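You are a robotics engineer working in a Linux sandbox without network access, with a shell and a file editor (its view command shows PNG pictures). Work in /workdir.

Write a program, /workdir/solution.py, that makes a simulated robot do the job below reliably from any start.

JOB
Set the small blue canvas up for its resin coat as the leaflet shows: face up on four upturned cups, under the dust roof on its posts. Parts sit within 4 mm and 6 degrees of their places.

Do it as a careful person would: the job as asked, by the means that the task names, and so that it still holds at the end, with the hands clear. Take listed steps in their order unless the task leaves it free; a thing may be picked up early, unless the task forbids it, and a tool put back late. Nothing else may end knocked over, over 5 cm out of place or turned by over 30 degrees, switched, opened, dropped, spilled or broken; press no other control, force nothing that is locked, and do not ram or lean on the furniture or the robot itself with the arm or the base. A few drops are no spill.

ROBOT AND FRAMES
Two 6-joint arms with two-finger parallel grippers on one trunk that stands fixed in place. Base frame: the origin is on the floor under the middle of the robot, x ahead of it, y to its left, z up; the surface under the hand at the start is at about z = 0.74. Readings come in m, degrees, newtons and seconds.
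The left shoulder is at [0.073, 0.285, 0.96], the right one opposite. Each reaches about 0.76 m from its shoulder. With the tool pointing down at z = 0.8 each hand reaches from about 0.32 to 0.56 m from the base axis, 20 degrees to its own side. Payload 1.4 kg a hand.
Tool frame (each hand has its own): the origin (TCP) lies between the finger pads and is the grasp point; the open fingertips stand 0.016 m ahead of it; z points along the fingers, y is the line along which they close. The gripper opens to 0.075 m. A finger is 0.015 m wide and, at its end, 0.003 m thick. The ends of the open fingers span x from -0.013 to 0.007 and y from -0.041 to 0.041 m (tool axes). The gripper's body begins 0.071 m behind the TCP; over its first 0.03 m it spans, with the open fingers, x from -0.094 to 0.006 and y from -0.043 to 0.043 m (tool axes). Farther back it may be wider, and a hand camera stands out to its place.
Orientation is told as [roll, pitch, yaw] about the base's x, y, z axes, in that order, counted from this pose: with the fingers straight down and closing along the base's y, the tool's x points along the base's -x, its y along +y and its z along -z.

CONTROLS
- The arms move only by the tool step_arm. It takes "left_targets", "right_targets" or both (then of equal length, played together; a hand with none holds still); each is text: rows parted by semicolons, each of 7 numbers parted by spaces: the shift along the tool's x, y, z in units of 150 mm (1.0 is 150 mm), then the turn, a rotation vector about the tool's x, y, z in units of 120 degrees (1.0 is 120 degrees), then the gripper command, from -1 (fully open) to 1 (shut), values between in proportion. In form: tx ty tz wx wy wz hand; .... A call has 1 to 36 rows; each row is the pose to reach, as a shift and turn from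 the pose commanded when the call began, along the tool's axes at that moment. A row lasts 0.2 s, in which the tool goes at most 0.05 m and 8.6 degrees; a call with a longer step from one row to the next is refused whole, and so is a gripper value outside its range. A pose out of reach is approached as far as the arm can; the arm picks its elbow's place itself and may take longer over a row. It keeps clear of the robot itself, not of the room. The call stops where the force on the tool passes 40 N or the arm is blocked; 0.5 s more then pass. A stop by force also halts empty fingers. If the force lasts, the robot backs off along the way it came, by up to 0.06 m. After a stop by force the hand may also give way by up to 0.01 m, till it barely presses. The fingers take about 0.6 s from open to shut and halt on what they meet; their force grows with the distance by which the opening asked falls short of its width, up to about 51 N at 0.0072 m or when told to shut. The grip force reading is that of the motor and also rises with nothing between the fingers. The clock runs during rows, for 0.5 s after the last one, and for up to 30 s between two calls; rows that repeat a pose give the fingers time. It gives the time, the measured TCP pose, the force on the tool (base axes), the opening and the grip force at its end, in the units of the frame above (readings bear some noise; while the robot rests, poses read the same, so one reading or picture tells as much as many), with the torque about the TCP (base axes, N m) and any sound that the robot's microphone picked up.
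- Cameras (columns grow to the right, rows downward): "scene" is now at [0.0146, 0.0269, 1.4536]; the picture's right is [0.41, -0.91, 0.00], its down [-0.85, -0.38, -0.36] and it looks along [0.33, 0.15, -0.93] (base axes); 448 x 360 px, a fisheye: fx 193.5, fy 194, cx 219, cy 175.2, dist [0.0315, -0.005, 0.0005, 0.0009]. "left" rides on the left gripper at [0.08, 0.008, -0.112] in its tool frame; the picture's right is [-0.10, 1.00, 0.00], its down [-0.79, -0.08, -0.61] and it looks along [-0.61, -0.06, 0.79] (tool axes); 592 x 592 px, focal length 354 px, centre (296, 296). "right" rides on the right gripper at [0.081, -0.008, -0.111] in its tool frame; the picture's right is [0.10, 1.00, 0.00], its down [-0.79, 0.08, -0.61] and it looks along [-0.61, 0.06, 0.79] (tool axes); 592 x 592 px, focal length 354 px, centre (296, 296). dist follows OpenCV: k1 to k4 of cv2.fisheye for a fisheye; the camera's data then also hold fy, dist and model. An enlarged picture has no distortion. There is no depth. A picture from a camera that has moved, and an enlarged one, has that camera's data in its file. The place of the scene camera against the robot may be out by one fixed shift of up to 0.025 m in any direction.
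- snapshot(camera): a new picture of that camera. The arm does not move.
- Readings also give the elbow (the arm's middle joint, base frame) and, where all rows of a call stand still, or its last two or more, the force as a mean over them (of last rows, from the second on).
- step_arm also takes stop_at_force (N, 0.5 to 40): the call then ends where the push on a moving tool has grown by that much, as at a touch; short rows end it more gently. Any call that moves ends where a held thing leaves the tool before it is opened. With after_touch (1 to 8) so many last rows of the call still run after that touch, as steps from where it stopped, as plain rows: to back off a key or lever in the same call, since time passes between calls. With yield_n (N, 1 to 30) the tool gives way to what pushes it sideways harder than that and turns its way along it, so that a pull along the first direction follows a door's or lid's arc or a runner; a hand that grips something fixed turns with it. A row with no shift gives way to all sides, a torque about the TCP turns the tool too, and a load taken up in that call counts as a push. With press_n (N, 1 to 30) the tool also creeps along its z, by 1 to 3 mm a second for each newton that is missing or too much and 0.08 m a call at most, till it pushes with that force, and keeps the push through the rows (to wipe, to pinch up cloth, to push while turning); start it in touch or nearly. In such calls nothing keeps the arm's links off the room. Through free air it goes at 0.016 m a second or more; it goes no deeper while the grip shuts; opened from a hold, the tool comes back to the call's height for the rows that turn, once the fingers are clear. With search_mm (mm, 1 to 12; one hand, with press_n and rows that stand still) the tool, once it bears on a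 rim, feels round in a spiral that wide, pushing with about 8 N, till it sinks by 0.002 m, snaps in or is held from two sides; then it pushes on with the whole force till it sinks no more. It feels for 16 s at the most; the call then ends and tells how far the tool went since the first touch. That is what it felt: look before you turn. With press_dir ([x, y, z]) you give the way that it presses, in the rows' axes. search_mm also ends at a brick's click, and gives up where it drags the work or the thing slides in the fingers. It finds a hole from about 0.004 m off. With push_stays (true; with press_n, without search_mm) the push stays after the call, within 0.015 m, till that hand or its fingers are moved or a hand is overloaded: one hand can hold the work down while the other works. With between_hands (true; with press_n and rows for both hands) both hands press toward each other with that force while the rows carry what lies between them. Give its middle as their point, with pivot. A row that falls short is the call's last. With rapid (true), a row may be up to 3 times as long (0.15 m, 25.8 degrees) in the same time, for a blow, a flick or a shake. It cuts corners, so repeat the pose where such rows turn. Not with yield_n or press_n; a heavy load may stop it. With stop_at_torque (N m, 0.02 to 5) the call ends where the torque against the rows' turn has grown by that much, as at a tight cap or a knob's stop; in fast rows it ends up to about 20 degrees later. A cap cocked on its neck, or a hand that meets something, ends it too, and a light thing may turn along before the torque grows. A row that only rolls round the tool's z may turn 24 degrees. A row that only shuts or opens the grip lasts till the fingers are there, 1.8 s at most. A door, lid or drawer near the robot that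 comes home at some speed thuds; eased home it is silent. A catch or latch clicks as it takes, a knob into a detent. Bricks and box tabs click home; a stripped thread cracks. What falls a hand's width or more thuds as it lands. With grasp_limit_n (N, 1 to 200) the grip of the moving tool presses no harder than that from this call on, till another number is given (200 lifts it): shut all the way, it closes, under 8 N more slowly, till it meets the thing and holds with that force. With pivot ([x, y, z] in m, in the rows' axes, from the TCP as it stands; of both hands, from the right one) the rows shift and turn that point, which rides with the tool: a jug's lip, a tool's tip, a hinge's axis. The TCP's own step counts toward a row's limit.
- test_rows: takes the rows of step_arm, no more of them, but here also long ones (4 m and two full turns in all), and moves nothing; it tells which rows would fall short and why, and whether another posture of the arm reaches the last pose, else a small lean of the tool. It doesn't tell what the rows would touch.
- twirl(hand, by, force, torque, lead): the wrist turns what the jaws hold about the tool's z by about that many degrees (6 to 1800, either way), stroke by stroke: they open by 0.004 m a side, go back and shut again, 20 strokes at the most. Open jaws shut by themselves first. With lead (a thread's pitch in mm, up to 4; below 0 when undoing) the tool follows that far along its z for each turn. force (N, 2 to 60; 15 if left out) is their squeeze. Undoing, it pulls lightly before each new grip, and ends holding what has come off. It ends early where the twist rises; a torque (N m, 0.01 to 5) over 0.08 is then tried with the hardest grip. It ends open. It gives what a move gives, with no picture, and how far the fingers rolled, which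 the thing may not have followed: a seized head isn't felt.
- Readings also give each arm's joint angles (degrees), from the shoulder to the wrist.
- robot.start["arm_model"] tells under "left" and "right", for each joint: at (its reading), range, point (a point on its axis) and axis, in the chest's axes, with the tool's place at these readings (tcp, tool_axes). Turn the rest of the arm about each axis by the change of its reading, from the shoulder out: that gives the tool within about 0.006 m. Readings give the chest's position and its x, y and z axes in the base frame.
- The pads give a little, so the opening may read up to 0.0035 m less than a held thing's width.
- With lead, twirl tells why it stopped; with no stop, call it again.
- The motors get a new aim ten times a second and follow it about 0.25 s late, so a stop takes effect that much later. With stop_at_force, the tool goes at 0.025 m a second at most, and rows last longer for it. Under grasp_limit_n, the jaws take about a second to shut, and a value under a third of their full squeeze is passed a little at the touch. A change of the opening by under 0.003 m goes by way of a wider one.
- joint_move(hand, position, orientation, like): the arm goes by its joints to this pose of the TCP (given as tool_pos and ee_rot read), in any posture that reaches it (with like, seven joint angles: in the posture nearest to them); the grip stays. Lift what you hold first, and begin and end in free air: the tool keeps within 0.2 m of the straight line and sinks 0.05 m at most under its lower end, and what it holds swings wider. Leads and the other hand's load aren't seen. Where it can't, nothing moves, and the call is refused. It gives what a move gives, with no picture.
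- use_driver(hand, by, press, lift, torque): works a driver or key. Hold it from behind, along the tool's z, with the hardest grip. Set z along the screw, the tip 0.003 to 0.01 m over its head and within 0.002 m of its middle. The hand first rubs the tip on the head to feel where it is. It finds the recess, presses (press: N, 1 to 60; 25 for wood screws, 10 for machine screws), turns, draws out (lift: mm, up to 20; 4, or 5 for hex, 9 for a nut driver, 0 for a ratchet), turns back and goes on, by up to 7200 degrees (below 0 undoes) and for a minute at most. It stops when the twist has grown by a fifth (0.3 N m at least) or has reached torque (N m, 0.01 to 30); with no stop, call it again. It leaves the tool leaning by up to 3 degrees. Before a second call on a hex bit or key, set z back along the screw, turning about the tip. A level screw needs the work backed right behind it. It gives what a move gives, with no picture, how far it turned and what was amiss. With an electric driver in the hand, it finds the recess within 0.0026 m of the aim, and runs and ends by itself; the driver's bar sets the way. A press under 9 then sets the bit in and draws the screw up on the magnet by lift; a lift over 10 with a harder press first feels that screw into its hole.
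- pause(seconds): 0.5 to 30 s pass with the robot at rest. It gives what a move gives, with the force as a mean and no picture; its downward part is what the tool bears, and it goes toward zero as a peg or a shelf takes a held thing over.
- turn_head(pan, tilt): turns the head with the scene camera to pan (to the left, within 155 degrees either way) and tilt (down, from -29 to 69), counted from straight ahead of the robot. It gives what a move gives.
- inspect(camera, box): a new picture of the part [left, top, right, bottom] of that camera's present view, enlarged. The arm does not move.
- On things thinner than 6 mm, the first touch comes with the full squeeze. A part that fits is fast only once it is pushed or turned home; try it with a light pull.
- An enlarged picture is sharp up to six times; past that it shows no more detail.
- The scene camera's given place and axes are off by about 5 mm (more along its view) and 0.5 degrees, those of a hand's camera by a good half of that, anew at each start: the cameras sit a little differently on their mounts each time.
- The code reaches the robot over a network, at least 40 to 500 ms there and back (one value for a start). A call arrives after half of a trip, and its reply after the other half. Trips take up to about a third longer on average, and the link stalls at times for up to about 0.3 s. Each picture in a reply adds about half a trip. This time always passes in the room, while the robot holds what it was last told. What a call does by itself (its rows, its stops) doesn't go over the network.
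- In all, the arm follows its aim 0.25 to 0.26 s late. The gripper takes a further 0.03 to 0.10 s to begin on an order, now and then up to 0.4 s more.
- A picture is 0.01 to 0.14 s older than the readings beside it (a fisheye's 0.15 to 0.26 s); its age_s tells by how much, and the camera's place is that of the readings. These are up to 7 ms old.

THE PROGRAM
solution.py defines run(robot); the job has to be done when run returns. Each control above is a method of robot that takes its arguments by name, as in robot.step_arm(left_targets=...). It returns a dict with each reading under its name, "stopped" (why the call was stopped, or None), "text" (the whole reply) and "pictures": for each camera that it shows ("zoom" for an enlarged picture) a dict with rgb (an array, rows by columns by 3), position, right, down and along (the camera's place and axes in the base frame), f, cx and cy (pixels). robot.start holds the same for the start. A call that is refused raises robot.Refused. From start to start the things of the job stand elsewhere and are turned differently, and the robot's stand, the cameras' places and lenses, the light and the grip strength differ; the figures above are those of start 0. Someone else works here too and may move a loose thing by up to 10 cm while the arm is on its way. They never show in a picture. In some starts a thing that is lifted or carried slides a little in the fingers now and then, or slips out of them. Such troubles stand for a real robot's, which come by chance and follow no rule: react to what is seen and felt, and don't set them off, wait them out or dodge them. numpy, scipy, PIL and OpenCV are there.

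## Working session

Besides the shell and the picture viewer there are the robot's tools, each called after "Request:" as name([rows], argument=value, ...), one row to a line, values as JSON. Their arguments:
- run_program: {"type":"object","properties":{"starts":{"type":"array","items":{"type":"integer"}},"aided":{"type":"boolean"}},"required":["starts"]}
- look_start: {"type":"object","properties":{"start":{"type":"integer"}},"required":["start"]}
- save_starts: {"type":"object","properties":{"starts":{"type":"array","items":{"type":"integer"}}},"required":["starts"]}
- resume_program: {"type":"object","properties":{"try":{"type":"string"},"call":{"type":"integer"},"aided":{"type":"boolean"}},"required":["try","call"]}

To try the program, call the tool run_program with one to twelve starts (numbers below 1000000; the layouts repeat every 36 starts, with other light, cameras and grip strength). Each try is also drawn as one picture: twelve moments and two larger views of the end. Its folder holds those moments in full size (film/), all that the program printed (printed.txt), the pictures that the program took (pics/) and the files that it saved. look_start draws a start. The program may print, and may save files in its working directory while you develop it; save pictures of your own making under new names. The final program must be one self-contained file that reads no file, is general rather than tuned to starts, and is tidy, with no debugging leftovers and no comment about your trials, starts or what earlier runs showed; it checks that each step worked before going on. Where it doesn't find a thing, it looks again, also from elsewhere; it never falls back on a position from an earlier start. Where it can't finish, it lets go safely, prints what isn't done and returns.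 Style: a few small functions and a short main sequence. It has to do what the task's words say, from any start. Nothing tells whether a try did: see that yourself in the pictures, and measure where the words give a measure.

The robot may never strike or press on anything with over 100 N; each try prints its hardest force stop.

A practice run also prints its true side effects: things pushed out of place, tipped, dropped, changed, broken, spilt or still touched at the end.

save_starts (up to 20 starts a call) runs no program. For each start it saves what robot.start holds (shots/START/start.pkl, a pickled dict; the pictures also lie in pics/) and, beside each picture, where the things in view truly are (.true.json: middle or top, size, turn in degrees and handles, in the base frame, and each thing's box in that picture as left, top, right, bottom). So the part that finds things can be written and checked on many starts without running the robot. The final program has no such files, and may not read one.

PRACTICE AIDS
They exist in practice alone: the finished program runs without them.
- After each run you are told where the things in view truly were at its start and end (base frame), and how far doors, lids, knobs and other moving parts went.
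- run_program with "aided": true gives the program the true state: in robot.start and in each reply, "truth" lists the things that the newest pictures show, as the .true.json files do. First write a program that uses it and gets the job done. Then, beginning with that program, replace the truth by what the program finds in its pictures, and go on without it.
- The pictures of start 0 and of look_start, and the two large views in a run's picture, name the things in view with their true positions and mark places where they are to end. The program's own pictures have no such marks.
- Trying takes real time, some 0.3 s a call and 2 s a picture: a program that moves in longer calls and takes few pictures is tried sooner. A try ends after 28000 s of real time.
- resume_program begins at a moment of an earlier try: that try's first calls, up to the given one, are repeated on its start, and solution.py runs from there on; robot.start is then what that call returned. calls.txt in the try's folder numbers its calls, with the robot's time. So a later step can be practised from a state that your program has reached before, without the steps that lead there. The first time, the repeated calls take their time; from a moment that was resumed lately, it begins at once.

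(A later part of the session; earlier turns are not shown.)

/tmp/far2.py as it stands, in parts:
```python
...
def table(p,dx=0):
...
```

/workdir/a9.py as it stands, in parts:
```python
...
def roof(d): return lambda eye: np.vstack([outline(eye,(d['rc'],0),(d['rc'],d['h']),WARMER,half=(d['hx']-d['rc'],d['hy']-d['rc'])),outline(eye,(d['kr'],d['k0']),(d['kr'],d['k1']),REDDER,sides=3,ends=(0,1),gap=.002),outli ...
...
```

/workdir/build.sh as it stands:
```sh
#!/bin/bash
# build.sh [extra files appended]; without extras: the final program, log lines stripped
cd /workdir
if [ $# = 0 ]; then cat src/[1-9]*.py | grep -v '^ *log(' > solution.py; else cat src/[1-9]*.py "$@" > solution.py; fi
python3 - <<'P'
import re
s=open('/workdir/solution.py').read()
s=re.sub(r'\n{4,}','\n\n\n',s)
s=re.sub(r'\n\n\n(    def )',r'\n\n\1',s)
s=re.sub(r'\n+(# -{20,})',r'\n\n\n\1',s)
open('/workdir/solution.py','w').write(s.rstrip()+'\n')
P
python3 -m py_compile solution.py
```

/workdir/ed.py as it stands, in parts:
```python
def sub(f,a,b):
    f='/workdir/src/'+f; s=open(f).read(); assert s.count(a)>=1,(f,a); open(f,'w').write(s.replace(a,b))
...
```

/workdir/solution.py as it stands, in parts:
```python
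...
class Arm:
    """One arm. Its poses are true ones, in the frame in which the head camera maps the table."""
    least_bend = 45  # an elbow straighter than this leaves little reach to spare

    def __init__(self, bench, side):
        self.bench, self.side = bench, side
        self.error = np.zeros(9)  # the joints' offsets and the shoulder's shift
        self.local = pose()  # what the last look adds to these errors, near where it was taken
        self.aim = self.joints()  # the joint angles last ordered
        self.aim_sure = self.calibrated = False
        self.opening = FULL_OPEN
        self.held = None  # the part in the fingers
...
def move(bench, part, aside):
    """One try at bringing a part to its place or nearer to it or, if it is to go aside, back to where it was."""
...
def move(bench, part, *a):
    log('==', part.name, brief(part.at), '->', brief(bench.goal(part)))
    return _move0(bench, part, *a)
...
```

Request:
run_program(starts=[245,260,220,223,218,258], aided=true)

```text
start 245: the program ran to its end; ended at 830 s after 481 calls; force stops 0; side effects: none; picture: runs/073_start245/film.png
truly, at the start (base frame, m): drip tray middle [0.413, -0.055, 0.753], turned 99.0 degrees; riser cup middle [0.279, -0.259, 0.762], turned 0.0 degrees; riser cup middle [0.354, -0.328, 0.762], turned 155.0 degrees; riser cup middle [0.33, -0.428, 0.762], turned -71.0 degrees; riser cup middle [0.731, -0.35, 0.762], turned 180.0 degrees; small blue canvas middle [0.495, -0.302, 0.784], turned -94.0 degrees; roof post middle [0.403, -0.426, 0.804], turned -91.0 degrees; roof post middle [0.447, -0.426, 0.804], turned -91.0 degrees; roof post middle [0.491, -0.427, 0.804], turned -91.0 degrees; roof post middle [0.535, -0.427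, 0.804], turned -91.0 degrees; dust roof middle [0.45, 0.227, 0.766], turned -90.0 degrees; post holder middle [0.469, -0.427, 0.753], turned -91.0 degrees; canvas block middle [0.495, -0.302, 0.757], turned -94.0 degrees; yellow t-shirt middle [0.443, -0.681, 0.766], its own corners (two of the hem, then the upper outer ends) [[0.461, -0.689, 0.741], [0.427, -0.631, 0.741], [0.405, -0.594, 0.745], [0.509, -0.754, 0.741]], the middle of its top edge [0.442, -0.566, 0.741], 24% lying open; coating leaflet middle [0.685, 0.057, 0.873], turned -86.0 degrees
truly, at the end (base frame, m): drip tray middle [0.414, -0.055, 0.753], turned 98.0 degrees; riser cup middle [0.371, -0.112, 0.766], turned 33.0 degrees; riser cup middle [0.357, -0.013, 0.766], turned -160.0 degrees; riser cup middle [0.457, 0.001, 0.766], turned -153.0 degrees; small blue canvas middle [0.413, -0.056, 0.798], turned -172.0 degrees; roof post middle [0.483, 0.062, 0.804], turned -52.0 degrees; roof post middle [0.513, -0.146, 0.804], turned -42.0 degrees; roof post middle [0.314, 0.037, 0.804], turned -15.0 degrees; roof post middle [0.344, -0.171, 0.804], turned -57.0 degrees; dust roof middle [0.413, -0.054, 0.87], turned -81.0 degrees; brown carton back bottom flap middle [0.322, 0.765, 0.751], turned to 0.0 degrees (shut 90.0, open 0.0); red tape gun middle [0.445, 0.489, 0.769], turned 10.0 degrees; yellow t-shirt middle [0.443, -0.681, 0.766], its own corners (two of the hem, then the upper outer ends) [[0.461, -0.689, 0.741], [0.427, -0.631, 0.741], [0.405, -0.594, 0.745], [0.509, -0.754, 0.741]], the middle of its top edge [0.442, -0.566, 0.741], 24% lying open; brown carton back wall middle [0.411, 0.765, 0.751], turned to 178.0 degrees (shut 90.0, open 0.0)
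truly, parts that move: brown carton back bottom flap turns from 90 (shut) to 0 (open) degrees: 0 at the start, 0 to 0 on the way, 0 at the end; brown carton back wall turns from 90 (shut) to 0 (open) degrees: 178 at the start, 178 to 178 on the way, 178 at the end; brown carton right bottom flap turns from 90 (shut) to 0 (open) degrees: -0 at the start, -0 to -0 on the way, -0 at the end; brown carton right wall turns from 90 (shut) to 0 (open) degrees: 2 at the start, 2 to 2 on the way, 2 at the end
The canvas lies on its cups under the roof.

start 260: the program ran to its end; ended at 955 s after 436 calls; force stops 0; side effects: none; picture: runs/073_start260/film.png
truly, at the start (base frame, m): drip tray middle [0.473, -0.119, 0.753], turned 88.0 degrees; riser cup middle [0.715, -0.324, 0.762], turned 6.0 degrees; riser cup middle [0.359, -0.294, 0.762], turned 95.0 degrees; riser cup middle [0.331, -0.403, 0.762], turned -4.0 degrees; riser cup middle [0.405, -0.406, 0.762], turned 99.0 degrees; small blue canvas middle [0.544, -0.353, 0.784], turned -86.0 degrees; roof post middle [0.512, -0.482, 0.804], turned -94.0 degrees; roof post middle [0.556, -0.485, 0.804], turned -94.0 degrees; roof post middle [0.599, -0.489, 0.804], turned -94.0 degrees; roof post middle [0.643, -0.492, 0.804], turned -94.0 degrees; dust roof middle [0.449, 0.187, 0.766], turned -170.0 degrees; canvas block middle [0.544, -0.353, 0.757], turned -86.0 degrees; post holder middle [0.577, -0.487, 0.753], turned -94.0 degrees; yellow t-shirt middle [0.493, -0.731, 0.766], its own corners (two of the hem, then the upper outer ends) [[0.511, -0.739, 0.741], [0.477, -0.681, 0.741], [0.455, -0.644, 0.745], [0.559, -0.804, 0.741]], the middle of its top edge [0.492, -0.616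, 0.741], 24% lying open
truly, at the end (base frame, m): drip tray middle [0.473, -0.12, 0.753], turned 87.0 degrees; riser cup middle [0.426, -0.068, 0.766], turned 123.0 degrees; riser cup middle [0.422, -0.167, 0.766], turned 36.0 degrees; small blue canvas middle [0.474, -0.119, 0.798], turned -3.0 degrees; roof post middle [0.563, -0.019, 0.804], turned -63.0 degrees; roof post middle [0.554, -0.229, 0.804], turned -64.0 degrees; roof post middle [0.394, -0.011, 0.804], turned -27.0 degrees; roof post middle [0.384, -0.221, 0.804], turned -54.0 degrees; dust roof middle [0.474, -0.119, 0.87], turned 87.0 degrees; brown carton back bottom flap middle [0.372, 0.715, 0.751], turned to 0.0 degrees (shut 90.0, open 0.0)
truly, parts that move: brown carton back bottom flap turns from 90 (shut) to 0 (open) degrees: 0 at the start, 0 to 0 on the way, 0 at the end; brown carton right bottom flap turns from 90 (shut) to 0 (open) degrees: -0 at the start, -0 to -0 on the way, -0 at the end; brown carton right wall turns from 90 (shut) to 0 (open) degrees: 2 at the start, 2 to 2 on the way, 2 at the end
Trouble: a post does not enter its socket
The canvas lies on its cups under the roof.

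start 220: the program ran to its end; ended at 751 s after 436 calls; force stops 0; side effects: none; picture: runs/073_start220/film.png
truly, at the start (base frame, m): drip tray middle [0.406, 0.05, 0.753], turned -93.0 degrees; riser cup middle [0.237, -0.159, 0.762], turned 74.0 degrees; riser cup middle [0.276, -0.261, 0.762], turned -90.0 degrees; riser cup middle [0.268, -0.337, 0.762], turned 74.0 degrees; small blue canvas middle [0.427, -0.193, 0.784], turned -94.0 degrees; roof post middle [0.343, -0.317, 0.804], turned -89.0 degrees; roof post middle [0.387, -0.316, 0.804], turned -89.0 degrees; roof post middle [0.431, -0.315, 0.804], turned -89.0 degrees; roof post middle [0.475, -0.314, 0.804], turned -89.0 degrees; dust roof middle [0.375, 0.324, 0.766], turned -13.0 degrees; yellow t-shirt middle [0.393, -0.581, 0.766], its own corners (two of the hem, then the upper outer ends) [[0.411, -0.589, 0.741], [0.377, -0.531, 0.741], [0.355, -0.494, 0.745], [0.459, -0.654, 0.741]], the middle of its top edge [0.392, -0.466, 0.741], 24% lying open; canvas block middle [0.427, -0.193, 0.757], turned -94.0 degrees; post holder middle [0.409, -0.316, 0.753], turned -89.0 degrees; coating leaflet middle [0.64, 0.082, 0.873], turned -87.0 degrees
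truly, at the end (base frame, m): drip tray middle [0.406, 0.047, 0.753], turned -93.0 degrees; riser cup middle [0.358, 0.099, 0.766], turned 125.0 degrees; riser cup middle [0.353, -0.001, 0.766], turned 179.0 degrees; riser cup middle [0.459, 0.093, 0.766], turned -61.0 degrees; small blue canvas middle [0.405, 0.046, 0.798], turned -93.0 degrees; roof post middle [0.496, 0.148, 0.804], turned -9.0 degrees; roof post middle [0.327, 0.156, 0.804], turned -20.0 degrees; roof post middle [0.486, -0.063, 0.804], turned -50.0 degrees; roof post middle [0.316, -0.054, 0.804], turned -38.0 degrees; dust roof middle [0.406, 0.048, 0.87], turned -93.0 degrees; yellow t-shirt middle [0.393, -0.581, 0.766], its own corners (two of the hem, then the upper outer ends) [[0.411, -0.589, 0.741], [0.377, -0.531, 0.741], [0.355, -0.494, 0.745], [0.459, -0.654, 0.741]], the middle of its top edge [0.392, -0.466, 0.741], 24% lying open; red tape gun middle [0.395, 0.589, 0.769], turned 10.0 degrees; brown carton back bottom flap middle [0.273, 0.865, 0.751], turned to 0.0 degrees (shut 90.0, open 0.0); post holder middle [0.41, -0.316, 0.753], turned -88.0 degrees
truly, parts that move: brown carton back bottom flap turns from 90 (shut) to 0 (open) degrees: 0 at the start, 0 to 0 on the way, 0 at the end; brown carton right wall turns from 90 (shut) to 0 (open) degrees: 2 at the start, 2 to 2 on the way, 2 at the end; brown carton right bottom flap turns from 90 (shut) to 0 (open) degrees: -0 at the start, -0 to -0 on the way, -0 at the end
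The canvas lies on its cups under the roof.

start 223: the program ran to its end; ended at 873 s after 461 calls; force stops 0; side effects: none; picture: runs/073_start223/film.png
truly, at the start (base frame, m): drip tray middle [0.43, 0.093, 0.753], turned -91.0 degrees; riser cup middle [0.281, -0.153, 0.762], turned -103.0 degrees; riser cup middle [0.315, -0.379, 0.762], turned -173.0 degrees; riser cup middle [0.273, -0.262, 0.762], turned -160.0 degrees; riser cup middle [0.348, -0.247, 0.762], turned -179.0 degrees; small blue canvas middle [0.486, -0.157, 0.784], turned -76.0 degrees; roof post middle [0.448, -0.337, 0.804], turned -76.0 degrees; roof post middle [0.491, -0.326, 0.804], turned -76.0 degrees; roof post middle [0.534, -0.315, 0.804], turned -76.0 degrees; roof post middle [0.576, -0.304, 0.804], turned -76.0 degrees; dust roof middle [0.425, 0.351, 0.766], turned -175.0 degrees; post holder middle [0.512, -0.321, 0.753], turned -76.0 degrees; yellow t-shirt middle [0.443, -0.581, 0.766], its own corners (two of the hem, then the upper outer ends) [[0.461, -0.589, 0.741], [0.427, -0.531, 0.741], [0.405, -0.494, 0.745], [0.509, -0.654, 0.741]], the middle of its top edge [0.442, -0.466, 0.741], 24% lying open
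truly, at the end (base frame, m): drip tray middle [0.432, 0.093, 0.753], turned -92.0 degrees; riser cup middle [0.385, 0.145, 0.766], turned -63.0 degrees; riser cup middle [0.48, 0.041, 0.766], turned -93.0 degrees; riser cup middle [0.381, 0.044, 0.766], turned -169.0 degrees; riser cup middle [0.484, 0.142, 0.766], turned 180.0 degrees; small blue canvas middle [0.432, 0.094, 0.798], turned -2.0 degrees; roof post middle [0.52, 0.195, 0.804], turned -26.0 degrees; roof post middle [0.35, 0.201, 0.804], turned -14.0 degrees; roof post middle [0.513, -0.015, 0.804], turned -44.0 degrees; roof post middle [0.343, -0.009, 0.804], turned -32.0 degrees; dust roof middle [0.432, 0.092, 0.87], turned 88.0 degrees; yellow t-shirt middle [0.443, -0.581, 0.766], its own corners (two of the hem, then the upper outer ends) [[0.461, -0.589, 0.741], [0.427, -0.531, 0.741], [0.405, -0.494, 0.745], [0.509, -0.654, 0.741]], the middle of its top edge [0.442, -0.466, 0.741], 24% lying open; red tape gun middle [0.445, 0.589, 0.769], turned 10.0 degrees; brown carton back bottom flap middle [0.323, 0.865, 0.751], turned to 0.0 degrees (shut 90.0, open 0.0)
truly, parts that move: brown carton right bottom flap turns from 90 (shut) to 0 (open) degrees: -0 at the start, -0 to -0 on the way, -0 at the end; brown carton back bottom flap turns from 90 (shut) to 0 (open) degrees: 0 at the start, 0 to 0 on the way, 0 at the end
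The canvas lies on its cups under the roof.

start 218: the program ran to its end; ended at 815 s after 424 calls; force stops 0; side effects: none; picture: runs/073_start218/film.png
truly, at the start (base frame, m): drip tray middle [0.429, 0.034, 0.753], turned -3.0 degrees; riser cup middle [0.31, -0.139, 0.762], turned -91.0 degrees; riser cup middle [0.306, -0.259, 0.762], turned -1.0 degrees; riser cup middle [0.336, -0.333, 0.762], turned -14.0 degrees; riser cup middle [0.384, -0.177, 0.762], turned -114.0 degrees; small blue canvas middle [0.521, -0.204, 0.784], turned -93.0 degrees; roof post middle [0.431, -0.337, 0.804], turned -90.0 degrees; roof post middle [0.475, -0.336, 0.804], turned -90.0 degrees; roof post middle [0.519, -0.336, 0.804], turned -90.0 degrees; roof post middle [0.563, -0.336, 0.804], turned -90.0 degrees; dust roof middle [0.422, 0.317, 0.766], turned 167.0 degrees; post holder middle [0.497, -0.336, 0.753], turned -90.0 degrees; canvas block middle [0.521, -0.204, 0.757], turned -93.0 degrees; yellow t-shirt middle [0.443, -0.581, 0.766], its own corners (two of the hem, then the upper outer ends) [[0.461, -0.589, 0.741], [0.427, -0.531, 0.741], [0.405, -0.494, 0.745], [0.509, -0.654, 0.741]], the middle of its top edge [0.442, -0.466, 0.741], 24% lying open; coating leaflet middle [0.677, 0.111, 0.873], turned -90.0 degrees
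truly, at the end (base frame, m): drip tray middle [0.428, 0.035, 0.753], turned -3.0 degrees; riser cup middle [0.375, -0.013, 0.766], turned 31.0 degrees; riser cup middle [0.382, 0.088, 0.766], turned 55.0 degrees; small blue canvas middle [0.427, 0.035, 0.798], turned 176.0 degrees; roof post middle [0.538, 0.113, 0.804], turned -22.0 degrees; roof post middle [0.528, -0.056, 0.804], turned -57.0 degrees; roof post middle [0.328, 0.125, 0.804], turned -26.0 degrees; roof post middle [0.319, -0.044, 0.804], turned -38.0 degrees; dust roof middle [0.427, 0.035, 0.87], turned 177.0 degrees; yellow t-shirt middle [0.443, -0.581, 0.766], its own corners (two of the hem, then the upper outer ends) [[0.461, -0.589, 0.741], [0.427, -0.531, 0.741], [0.405, -0.494, 0.745], [0.509, -0.654, 0.741]], the middle of its top edge [0.442, -0.466, 0.741], 24% lying open; red tape gun middle [0.445, 0.589, 0.769], turned 10.0 degrees
truly, parts that move: brown carton right bottom flap turns from 90 (shut) to 0 (open) degrees: -0 at the start, -0 to -0 on the way, -0 at the end; brown carton back bottom flap turns from 90 (shut) to 0 (open) degrees: 0 at the start, 0 to 0 on the way, 0 at the end
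The canvas lies on its cups under the roof.

start 258: the program ran to its end; ended at 776 s after 456 calls; force stops 0; side effects: none; picture: runs/073_start258/film.png
truly, at the start (base frame, m): drip tray middle [0.507, -0.016, 0.753], turned 90.0 degrees; riser cup middle [0.343, -0.385, 0.762], turned 150.0 degrees; riser cup middle [0.356, -0.273, 0.762], turned -87.0 degrees; riser cup middle [0.688, -0.302, 0.762], turned 52.0 degrees; riser cup middle [0.335, -0.151, 0.762], turned -80.0 degrees; small blue canvas middle [0.556, -0.245, 0.784], turned -90.0 degrees; roof post middle [0.47, -0.367, 0.804], turned -95.0 degrees; roof post middle [0.514, -0.372, 0.804], turned -95.0 degrees; roof post middle [0.558, -0.376, 0.804], turned -95.0 degrees; roof post middle [0.601, -0.38, 0.804], turned -95.0 degrees; dust roof middle [0.478, 0.296, 0.766], turned -82.0 degrees; yellow t-shirt middle [0.493, -0.631, 0.766], its own corners (two of the hem, then the upper outer ends) [[0.511, -0.639, 0.741], [0.477, -0.581, 0.741], [0.455, -0.544, 0.745], [0.559, -0.704, 0.741]], the middle of its top edge [0.492, -0.516, 0.741], 24% lying open; post holder middle [0.536, -0.374, 0.753], turned -95.0 degrees
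truly, at the end (base frame, m): drip tray middle [0.508, -0.016, 0.753], turned 90.0 degrees; riser cup middle [0.458, 0.034, 0.766], turned -163.0 degrees; riser cup middle [0.459, -0.067, 0.766], turned -63.0 degrees; small blue canvas middle [0.507, -0.018, 0.798], turned -88.0 degrees; roof post middle [0.593, 0.088, 0.804], turned -24.0 degrees; roof post middle [0.593, -0.121, 0.804], turned -72.0 degrees; roof post middle [0.423, 0.088, 0.804], turned -42.0 degrees; roof post middle [0.423, -0.121, 0.804], turned -60.0 degrees; dust roof middle [0.508, -0.015, 0.87], turned -90.0 degrees; yellow t-shirt middle [0.493, -0.631, 0.766], its own corners (two of the hem, then the upper outer ends) [[0.511, -0.639, 0.741], [0.477, -0.581, 0.741], [0.455, -0.544, 0.745], [0.559, -0.704, 0.741]], the middle of its top edge [0.492, -0.516, 0.741], 24% lying open; brown carton back bottom flap middle [0.372, 0.815, 0.751], turned to 0.0 degrees (shut 90.0, open 0.0)
truly, parts that move: brown carton back bottom flap turns from 90 (shut) to 0 (open) degrees: 0 at the start, 0 to 0 on the way, 0 at the end; brown carton right bottom flap turns from 90 (shut) to 0 (open) degrees: -0 at the start, -0 to -0 on the way, -0 at the end
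Trouble: the cup is not where it was
The canvas lies on its cups under the roof.
```

```bash
cd /workdir && ./build.sh && sed -n 1,235p solution.py; sed -n 140,230p src/30_shapes.py; python3 - <<'P'
import re,ast
s=open('/workdir/solution.py').read(); t=ast.parse(s)
names=[n.name for n in ast.walk(t) if isinstance(n,(ast.FunctionDef,ast.ClassDef))]+[x.id for n in t.body if isinstance(n,ast.Assign) for tg in n.targets for x in ast.walk(tg) if isinstance(x,ast.Name)]
print('unused',[n for n in set(names) if len(re.findall(r'\b'+n+r'\b',s))<2]); print(len(s.splitlines()), re.findall(r'log\(|truth|open\(|pickle|brief',s))
P
python3 -m pyflakes solution.py 2>&1 | head
```

```text
import copy
import itertools

import cv2
import numpy as np
from numpy.linalg import inv, norm
from scipy import ndimage
from scipy.optimize import least_squares
from scipy.spatial.transform import Rotation


class Trouble(Exception):
    """A step did not work as meant."""


# ---------------------------------------------------------------- poses (4 x 4; m, degrees)


def pose(place=(0, 0, 0), axes=np.eye(3)):
    out = np.eye(4)
    out[:3, :3], out[:3, 3] = axes, place
    return out


def shift(x=0, y=0, z=0):
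    return pose((x, y, z))


def turn(axis, degrees):
    i, j = {"x": (1, 2), "y": (2, 0), "z": (0, 1)}[axis]
    c, s = np.cos(np.radians(degrees)), np.sin(np.radians(degrees))
    out = np.tile(np.eye(4), np.shape(degrees) + (1, 1))
    out[..., i, i], out[..., i, j], out[..., j, i], out[..., j, j] = c, -s, s, c
    return out


def from_vector(v):
    """The pose of a shift and a rotation vector, six numbers in all."""
    return pose(v[:3], Rotation.from_rotvec(v[3:], degrees=True).as_matrix())


def to_vector(at):
    return np.r_[at[:3, 3], Rotation.from_matrix(at[:3, :3]).as_rotvec(degrees=True)]


def apply(at, points):
    """Points moved by a pose, or a list of points moved by each of many poses."""
    place = at[:3, 3] if at.ndim == 2 else at[..., None, :3, 3]
    return np.asarray(points) @ np.swapaxes(at[..., :3, :3], -1, -2) + place


def yaw(at):
    return np.degrees(np.arctan2(at[1, 0] - at[0, 1], at[0, 0] + at[1, 1]))


def lean(at):
    return np.degrees(np.arccos(np.clip(at[2, 2], -1, 1)))


def wrap(degrees, period=360):
    return (degrees + period / 2) % period - period / 2


def apart(a, b):
    return norm(a[:2, 3] - b[:2, 3])


def about(frame, spread):
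    """A spread of shifts and turns along the axes of a frame, as a spread of the origin's pose."""
    axes = frame[:3, :3]
    return np.block([[axes, np.radians(np.cross(frame[:3, 3], axes.T).T)], [0 * axes, axes]]) * spread


# ---------------------------------------------------------------- fitting outlines to pictures
# An edge point is a row of: place, tangent, outward direction, and the change of
# (brightness, warmth, greenness) on crossing it outward; no change given means any change.


class View:
    """A pinhole picture, its camera's pose and the pixels that the robot does not cover."""

    def __init__(self, picture, at):
        self.rgb, self.at, self.f = picture["rgb"], at, picture["f"]
        self.centre = np.array([picture["cx"], picture["cy"]]) - .5
        self.smooth = cv2.GaussianBlur(self.rgb.astype(np.float32), (0, 0), .9)
        r, g, b = cv2.split(np.log(self.smooth + 12))
        self.tone = cv2.merge([(r + g + b) / 3, r - b, g - r])
        self.free = np.zeros(r.shape, np.uint8)
        self.free[3:-3, 3:-3] = 1
        self.doubt = np.zeros((6, 0))  # the spread of the tray's pose between this view and the one fitted before

    def pixels(self, points):
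        local = apply(inv(self.at), points)
        return self.centre + self.f * local[..., :2] / np.maximum(local[..., 2:], .005)

    def cover(self, points):
        hull = cv2.convexHull(self.pixels(points).astype(np.int32))
        cv2.fillConvexPoly(self.free, hull, 0)

    def changed_since(self, earlier):
        """A copy in which all is covered that looks as it did in an earlier view."""
        view, change = copy.copy(self), cv2.blur(self.tone - earlier.tone, (3, 3))
        changed = norm(change - np.median(change, (0, 1)), axis=2) > .12
        view.free = self.free & cv2.dilate(cv2.erode(np.uint8(changed), np.ones((3, 3))), np.ones((21, 21)))
        return view


def sample(image, pixels):
    return cv2.remap(image, np.float32(pixels), None, cv2.INTER_LINEAR, borderMode=cv2.BORDER_REPLICATE)


def crossings(view, edges, at, reach):
    """Along each visible point's normal: edge strength, the point's motion with the pose, and colour."""
    points, axes = apply(at, edges[:, :3]), at[:3, :3]
    seen = sample(view.free, view.pixels(points)[None])[0] > 0 if len(points) else []
    if np.sum(seen) < 8:
        return np.zeros((0, 2 * reach + 1)), np.zeros((0, 6)), np.zeros((0, 2 * reach + 5, 3))
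    edges, points = edges[seen], points[seen]
    pixels = view.pixels(points)
    rates = np.stack([view.pixels(points + 1e-5 * axis) - pixels for axis in axes.T], 1) / 1e-5
    normal = np.einsum("na,nap->np", edges[:, 3:6], rates)[:, ::-1] * [1, -1]
    pull = np.einsum("nap,np->na", rates, normal)
    scale = (np.sign(np.sum(pull * edges[:, 6:9], 1)) / (norm(normal, axis=1) + 1e-9))[:, None]
    normal, pull = normal * scale, pull * scale
    across = pixels[:, None] + normal[:, None] * np.arange(-reach - 2, reach + 3)[:, None]
    tones = sample(view.tone, across)
    change, expected = tones[:, 4:] - tones[:, :-4], edges[:, 9:]
    size = np.sum(expected ** 2, 1)[:, None]
    strength = np.where(size > 0, np.einsum("nkc,nc->nk", change, expected) / (size + 1e-9),
                        norm(change, axis=2) / .15)
    return strength, np.c_[pull, np.radians(np.cross(edges[:, :3], pull))], sample(view.smooth, across)


def search(view, edges, at, spread):
    """The move within spread (a 6 x n root of a covariance) that lays most points on edges."""
    rates = crossings(view, edges, at, 1)[1]
    mean, cov = np.zeros(spread.shape[1]), np.eye(spread.shape[1]) * 1.5
    if not len(rates):
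        return mean
    rates = rates @ spread
    reach = int(np.clip(3.5 * np.quantile(norm(rates, axis=1), .9), 8, 160))
    strength = np.maximum(crossings(view, edges, at, reach)[0], 0)
    strength /= np.maximum(ndimage.maximum_filter1d(strength, 11), 1)
    draws = np.random.default_rng(0).standard_normal((3000, len(mean)))
    for _ in range(9):
        moves = mean + draws @ np.linalg.cholesky(cov).T
        offsets = moves @ rates.T
        width = max(1., .3 * np.median(offsets.std(0)))
        soft = ndimage.gaussian_filter1d(ndimage.maximum_filter1d(strength, int(2 * width) | 1), width / 2)
        soft[:, [0, -1]] = 0
        index = np.clip(np.rint(offsets).astype(int) + reach, 0, 2 * reach)
        score = soft[np.arange(len(rates)), index].mean(1) - .004 * np.sum(moves ** 2, 1)
        best = moves[np.argsort(-score)[:60]]
        mean, cov = best.mean(0), np.atleast_2d(np.cov(best.T)) + .1 * cov
    return best[0]


def nearest_edges(strength, colours, reach):
    """Per point: the offset of the likeliest edge in pixels, and its strength up to 1."""
    left, mid, right = strength[:, :-2], strength[:, 1:-1], strength[:, 2:]
    peak = np.where((mid >= left) & (mid >= right) & (mid > .25), np.minimum(mid, 1), 0)
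    offset, rows = np.arange(1 - reach, reach), np.arange(len(peak))
    best = np.argmax(peak * np.exp(-(offset / reach) ** 2 * 2), 1)
    steps = [colours[rows, best + i + 3] - colours[rows, best + i + 1] for i in range(3)]
    left, mid, right = (np.sum(step * steps[1], 1) for step in steps)
    fine = np.clip((right - left) / np.maximum(2 * (2 * mid - left - right), 1e-6), -1.2, 1.2)
    return np.where(peak[rows, best] > 0, offset[best] + fine, reach), peak[rows, best]


class Fit:
    """A shape fitted to a view: its pose, that pose's spread, the share of its edges found here and before."""

    def __init__(self, view, shape, guess, spread, before=None):
        spread = np.diag(spread) if np.ndim(spread) == 1 else spread
        move = search(view, shape((inv(guess) @ view.at)[:3, 3]), guess, spread)
        for reach in (9, 6, 4, 3, 3):
            at = guess @ from_vector(spread @ move)
            strength, rates, colours = crossings(view, shape((inv(at) @ view.at)[:3, 3]), at, reach)
            offset, weight = nearest_edges(strength, colours, reach)
            rates = rates @ spread
            wanted = offset + rates @ move
            for _ in range(4):
                trust = weight / (1 + ((wanted - rates @ move) / (reach / 3)) ** 2) ** 2
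                information = rates.T * trust @ rates + np.eye(len(move))
                move = np.linalg.solve(information, rates.T @ (trust * wanted))
        self.at = guess @ from_vector(spread @ move)
        self.spread = spread @ inv(np.linalg.cholesky(information)).T
        self.count = np.sum((weight > 0) & (abs(wanted - rates @ move) < 1.5)) + (before.count if before else 0)
        self.visible = len(weight) + (before.visible if before else 0)
        self.stray = move @ move + (before.stray if before else 0)
        self.share, self.hidden = self.count / max(self.visible, 20), self.visible < 20

    def merit(self):
        return self.share - 5 / (self.count + 1)


def edge_maps(view, change, warmth, blur):
    """For 16 directions: where an edge of that kind, with that warmth inside it, is near."""
    maps = []
    for angle in np.arange(16) * np.pi / 8:
        outer, inner = (cv2.warpAffine(view.tone, np.array([[1, 0, -d * np.cos(angle)], [0, 1, -d * np.sin(angle)]]),
                                       view.free.shape[::-1], borderMode=cv2.BORDER_REPLICATE) for d in (1.5, -1.5))
        step = outer - inner
        strength = step @ change / (change @ change) if any(change) else norm(step, axis=2) / .15
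        maps.append(strength * (warmth[0] < inner[..., 1]) * (inner[..., 1] < warmth[1]) * view.free)
    maps = np.float32(np.clip(maps, 0, 1) * (maps > .9 * np.max(maps, 0)))
    return np.array([cv2.blur(cv2.dilate(m, np.ones((blur, blur))), (3, 3)) for m in maps])


def candidates(view, shape, warmth, places, turns, count):
    """The likeliest poses of a shape among a grid of places and a list of turns."""
    maps, best, best_turn = {}, np.zeros(places.shape[:2]), np.zeros(places.shape[:2], int)
    for (k, turned), strip in itertools.product(enumerate(turns), np.array_split(range(len(places)), 4)):
        edges = shape(apply(inv(turned), view.at[:3, 3] - places[strip].mean((0, 1))))
        edges = edges[np.linspace(0, len(edges) - 1, 56).astype(int)]
        points = places[strip][:, :, None] + apply(turned, edges[:, :3])
        pixels = view.pixels(points)
        along, out = (view.pixels(points + .001 * edges[:, i:i + 3] @ turned[:3, :3].T) - pixels for i in (3, 6))
        flip = np.sign(along[..., 1] * out[..., 0] - along[..., 0] * out[..., 1])
        sector = np.rint(np.arctan2(-along[..., 0] * flip, along[..., 1] * flip) * 8 / np.pi).astype(int) % 16
        u, v = np.moveaxis(np.clip(pixels + .5, 0, np.array(view.free.shape[::-1]) - 1).astype(int), -1, 0)
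        score = 0
        for i, change in enumerate(edges[:, 9:]):
            if tuple(change) not in maps:
                maps[tuple(change)] = edge_maps(view, change, warmth, 7)
            score = score + maps[tuple(change)][sector[..., i], v[..., i], u[..., i]]
        best_turn[strip] = np.where(score > best[strip], k, best_turn[strip])
        best[strip] = np.maximum(score, best[strip])
    poses = []
    for _ in range(count):
        i, j = np.unravel_index(best.argmax(), best.shape)
        poses.append(pose(places[i, j]) @ turns[best_turn[i, j]])
        best[norm(places - places[i, j], axis=2) < .03] = 0
    return poses



def rod(radius, low, high, centre=(0, 0)):
    return solid(radius, radius, low, high, radius, shift(*centre))


def distance(points, solids):
    """Each point's distance from the nearest solid, negative inside."""
    flat = np.float32(np.reshape(points, (-1, 3)).T)
    least = np.ones_like(flat[0])
    for at, half, rounding in solids:
        back, core = np.float32(inv(at)), np.float32(half - [rounding, rounding, 0])
        x, y, z = abs(back[:3, :3] @ flat + back[:3, 3:]) - core[:, None]
        least = np.minimum(least, beyond(beyond(x, y) - np.float32(rounding), z))
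    return least.reshape(np.shape(points)[:-1])


def beyond(a, b):
    """The signed distance from a corner, given those from its two sides."""
    return np.sqrt(np.maximum(a, 0) ** 2 + np.maximum(b, 0) ** 2) + np.minimum(np.maximum(a, b), 0)


# name: edges, solids, turn that leaves it looking the same, range of its colour's warmth
KINDS = {
    "tray": (tray_edges, [solid(.125, .105, 0, .014, .012)] + [rod(.012, 0, SOCKET_TOP, c) for c in SOCKETS],
             180, (-.3, .6)),
    "cup": (cup_edges, [rod(.0255, 0, .015), rod(.0235, .015, .03), rod(.021, .03, CUP_HEIGHT)], 0, (-2, -.1)),
    "canvas": (canvas_edges, [solid(CANVAS_HALF, CANVAS_HALF, 0, CANVAS_THICK)], 90, (-3, .5)),
    "block": (None, [solid(.05, .05, 0, BLOCK_TOP)], 90, None),
    "holder": (holder_edges, [solid(.022, .086, 0, .026)], 180, (.35, 1.2)),
    "full holder": (full_holder_edges, [solid(.022, .086, 0, .026)], 180, (.35, 1.2)),
    "post": (post_edges, [rod(.006, 0, POST_LENGTH)], 0, (.5, 1.3)),
    "roof": (roof_edges, [solid(.119, .099, 0, .022), rod(.014, .022, .052)], 180, (-.3, .65)),
    "leaflet": (leaflet_edges, [solid(.21, .149, -.06, 0, at=LEAFLET_FACE @ shift(y=.149)),
                                solid(.2, .085, 0, .03)], 360, (-.3, .6)),
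}


class Part:
    """A thing on the table, with its pose as last seen."""

    def __init__(self, name, at=None):
        self.name, self.at = name, at
        self.home = at  # where it was found
        self.place = self.stop = None  # where it belongs and where it is taken next, in the tray's frame
        self.touched = self.lost = self.done = False
        self.tries = 0
        self.painting = None  # the canvas's face as first seen
        self.last_view = None  # the last overview in which it was found
        self.edges, self.body, self.period, self.warmth = KINDS[name]

    def solids(self, at=None):
        return [((self.at if at is None else at) @ own, half, rounding) for own, half, rounding in self.body]

    def corners(self, at=None):
        signs = np.array(list(itertools.product((1, -1), repeat=3)))
        return np.vstack([apply(own, signs * half) for own, half, _ in self.solids(at)])

    def shell(self):
        """Points spread over its body, in its own frame."""
        points = []
        for own, half, rounding in self.body:
            grid = np.array(list(itertools.product(*[np.linspace(-h, h, int(h / .012) + 2) for h in half])))
            if rounding == half[0]:
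                grid[:, :2] /= np.maximum(norm(grid[:, :2], axis=1, keepdims=True) / rounding, 1)
            points.append(apply(own, grid[(grid[:, 2] < half[2]) | (half[2] > .02)]))
        return np.vstack(points)

    def edges_at(self, at):
        return lying_post_edges if self.name == "post" and lean(at) > 70 else self.edges

    def unhidden(self, at, others):
        """Its shape at that pose, less the edge points that other parts hide."""
        solids = [s for other in others if other is not self for s in other.solids()]

        def shape(eye):
            edges = self.edges_at(at)(eye)
            rays = eye - edges[:, :3]
            steps = np.arange(.004, .2, .004)[:, None, None] * rays / norm(rays, axis=1)[:, None]
            return edges[distance(apply(at, edges[:, :3] + steps), solids).min(0) > .001]
        return shape


    def fit(self, view, at, spread, others, before=None):
        """Fits it near that pose; the canvas also by its painting, as its outline may be taken for the tray's."""
        fit = Fit(view, self.unhidden(at, others), at, spread, before)
        if self.painting is not None:
            at, match = by_painting(view, self.painting, fit.at)
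            fit = Fit(view, self.unhidden(at, others), at, [.001, .001, 0, 0, 0, 1])
            fit.share += match / 3
        return fit
unused ['run']
1676 ['log(', 'open(']
python3.13: No module named pyflakes
```

```bash
cd /workdir && python3 - <<'P'
import sys; sys.path.insert(0,'/workdir')
from ed import *
f='/workdir/src/10_geom.py'; s=open(f).read()
open(f,'w').write('''"""Sets the canvas up for its resin coat: cups on the tray's pads, the canvas on them, then the posts and the roof.

The head camera maps the parts by their outlines, and the hands' cameras set the arms' poses right by that map.
The parts are moved one by one in the leaflet's order, and all are looked at again after each move.
"""
'''+s.lstrip())
sub(A,'''maps the table."""
    least_bend''','''maps the table."""

    least_bend''')
P
./build.sh && cp solution.py solution_074.py && cp -r src src_ctx11b && awk 'length>120' solution.py
```

```text
(no output)
```

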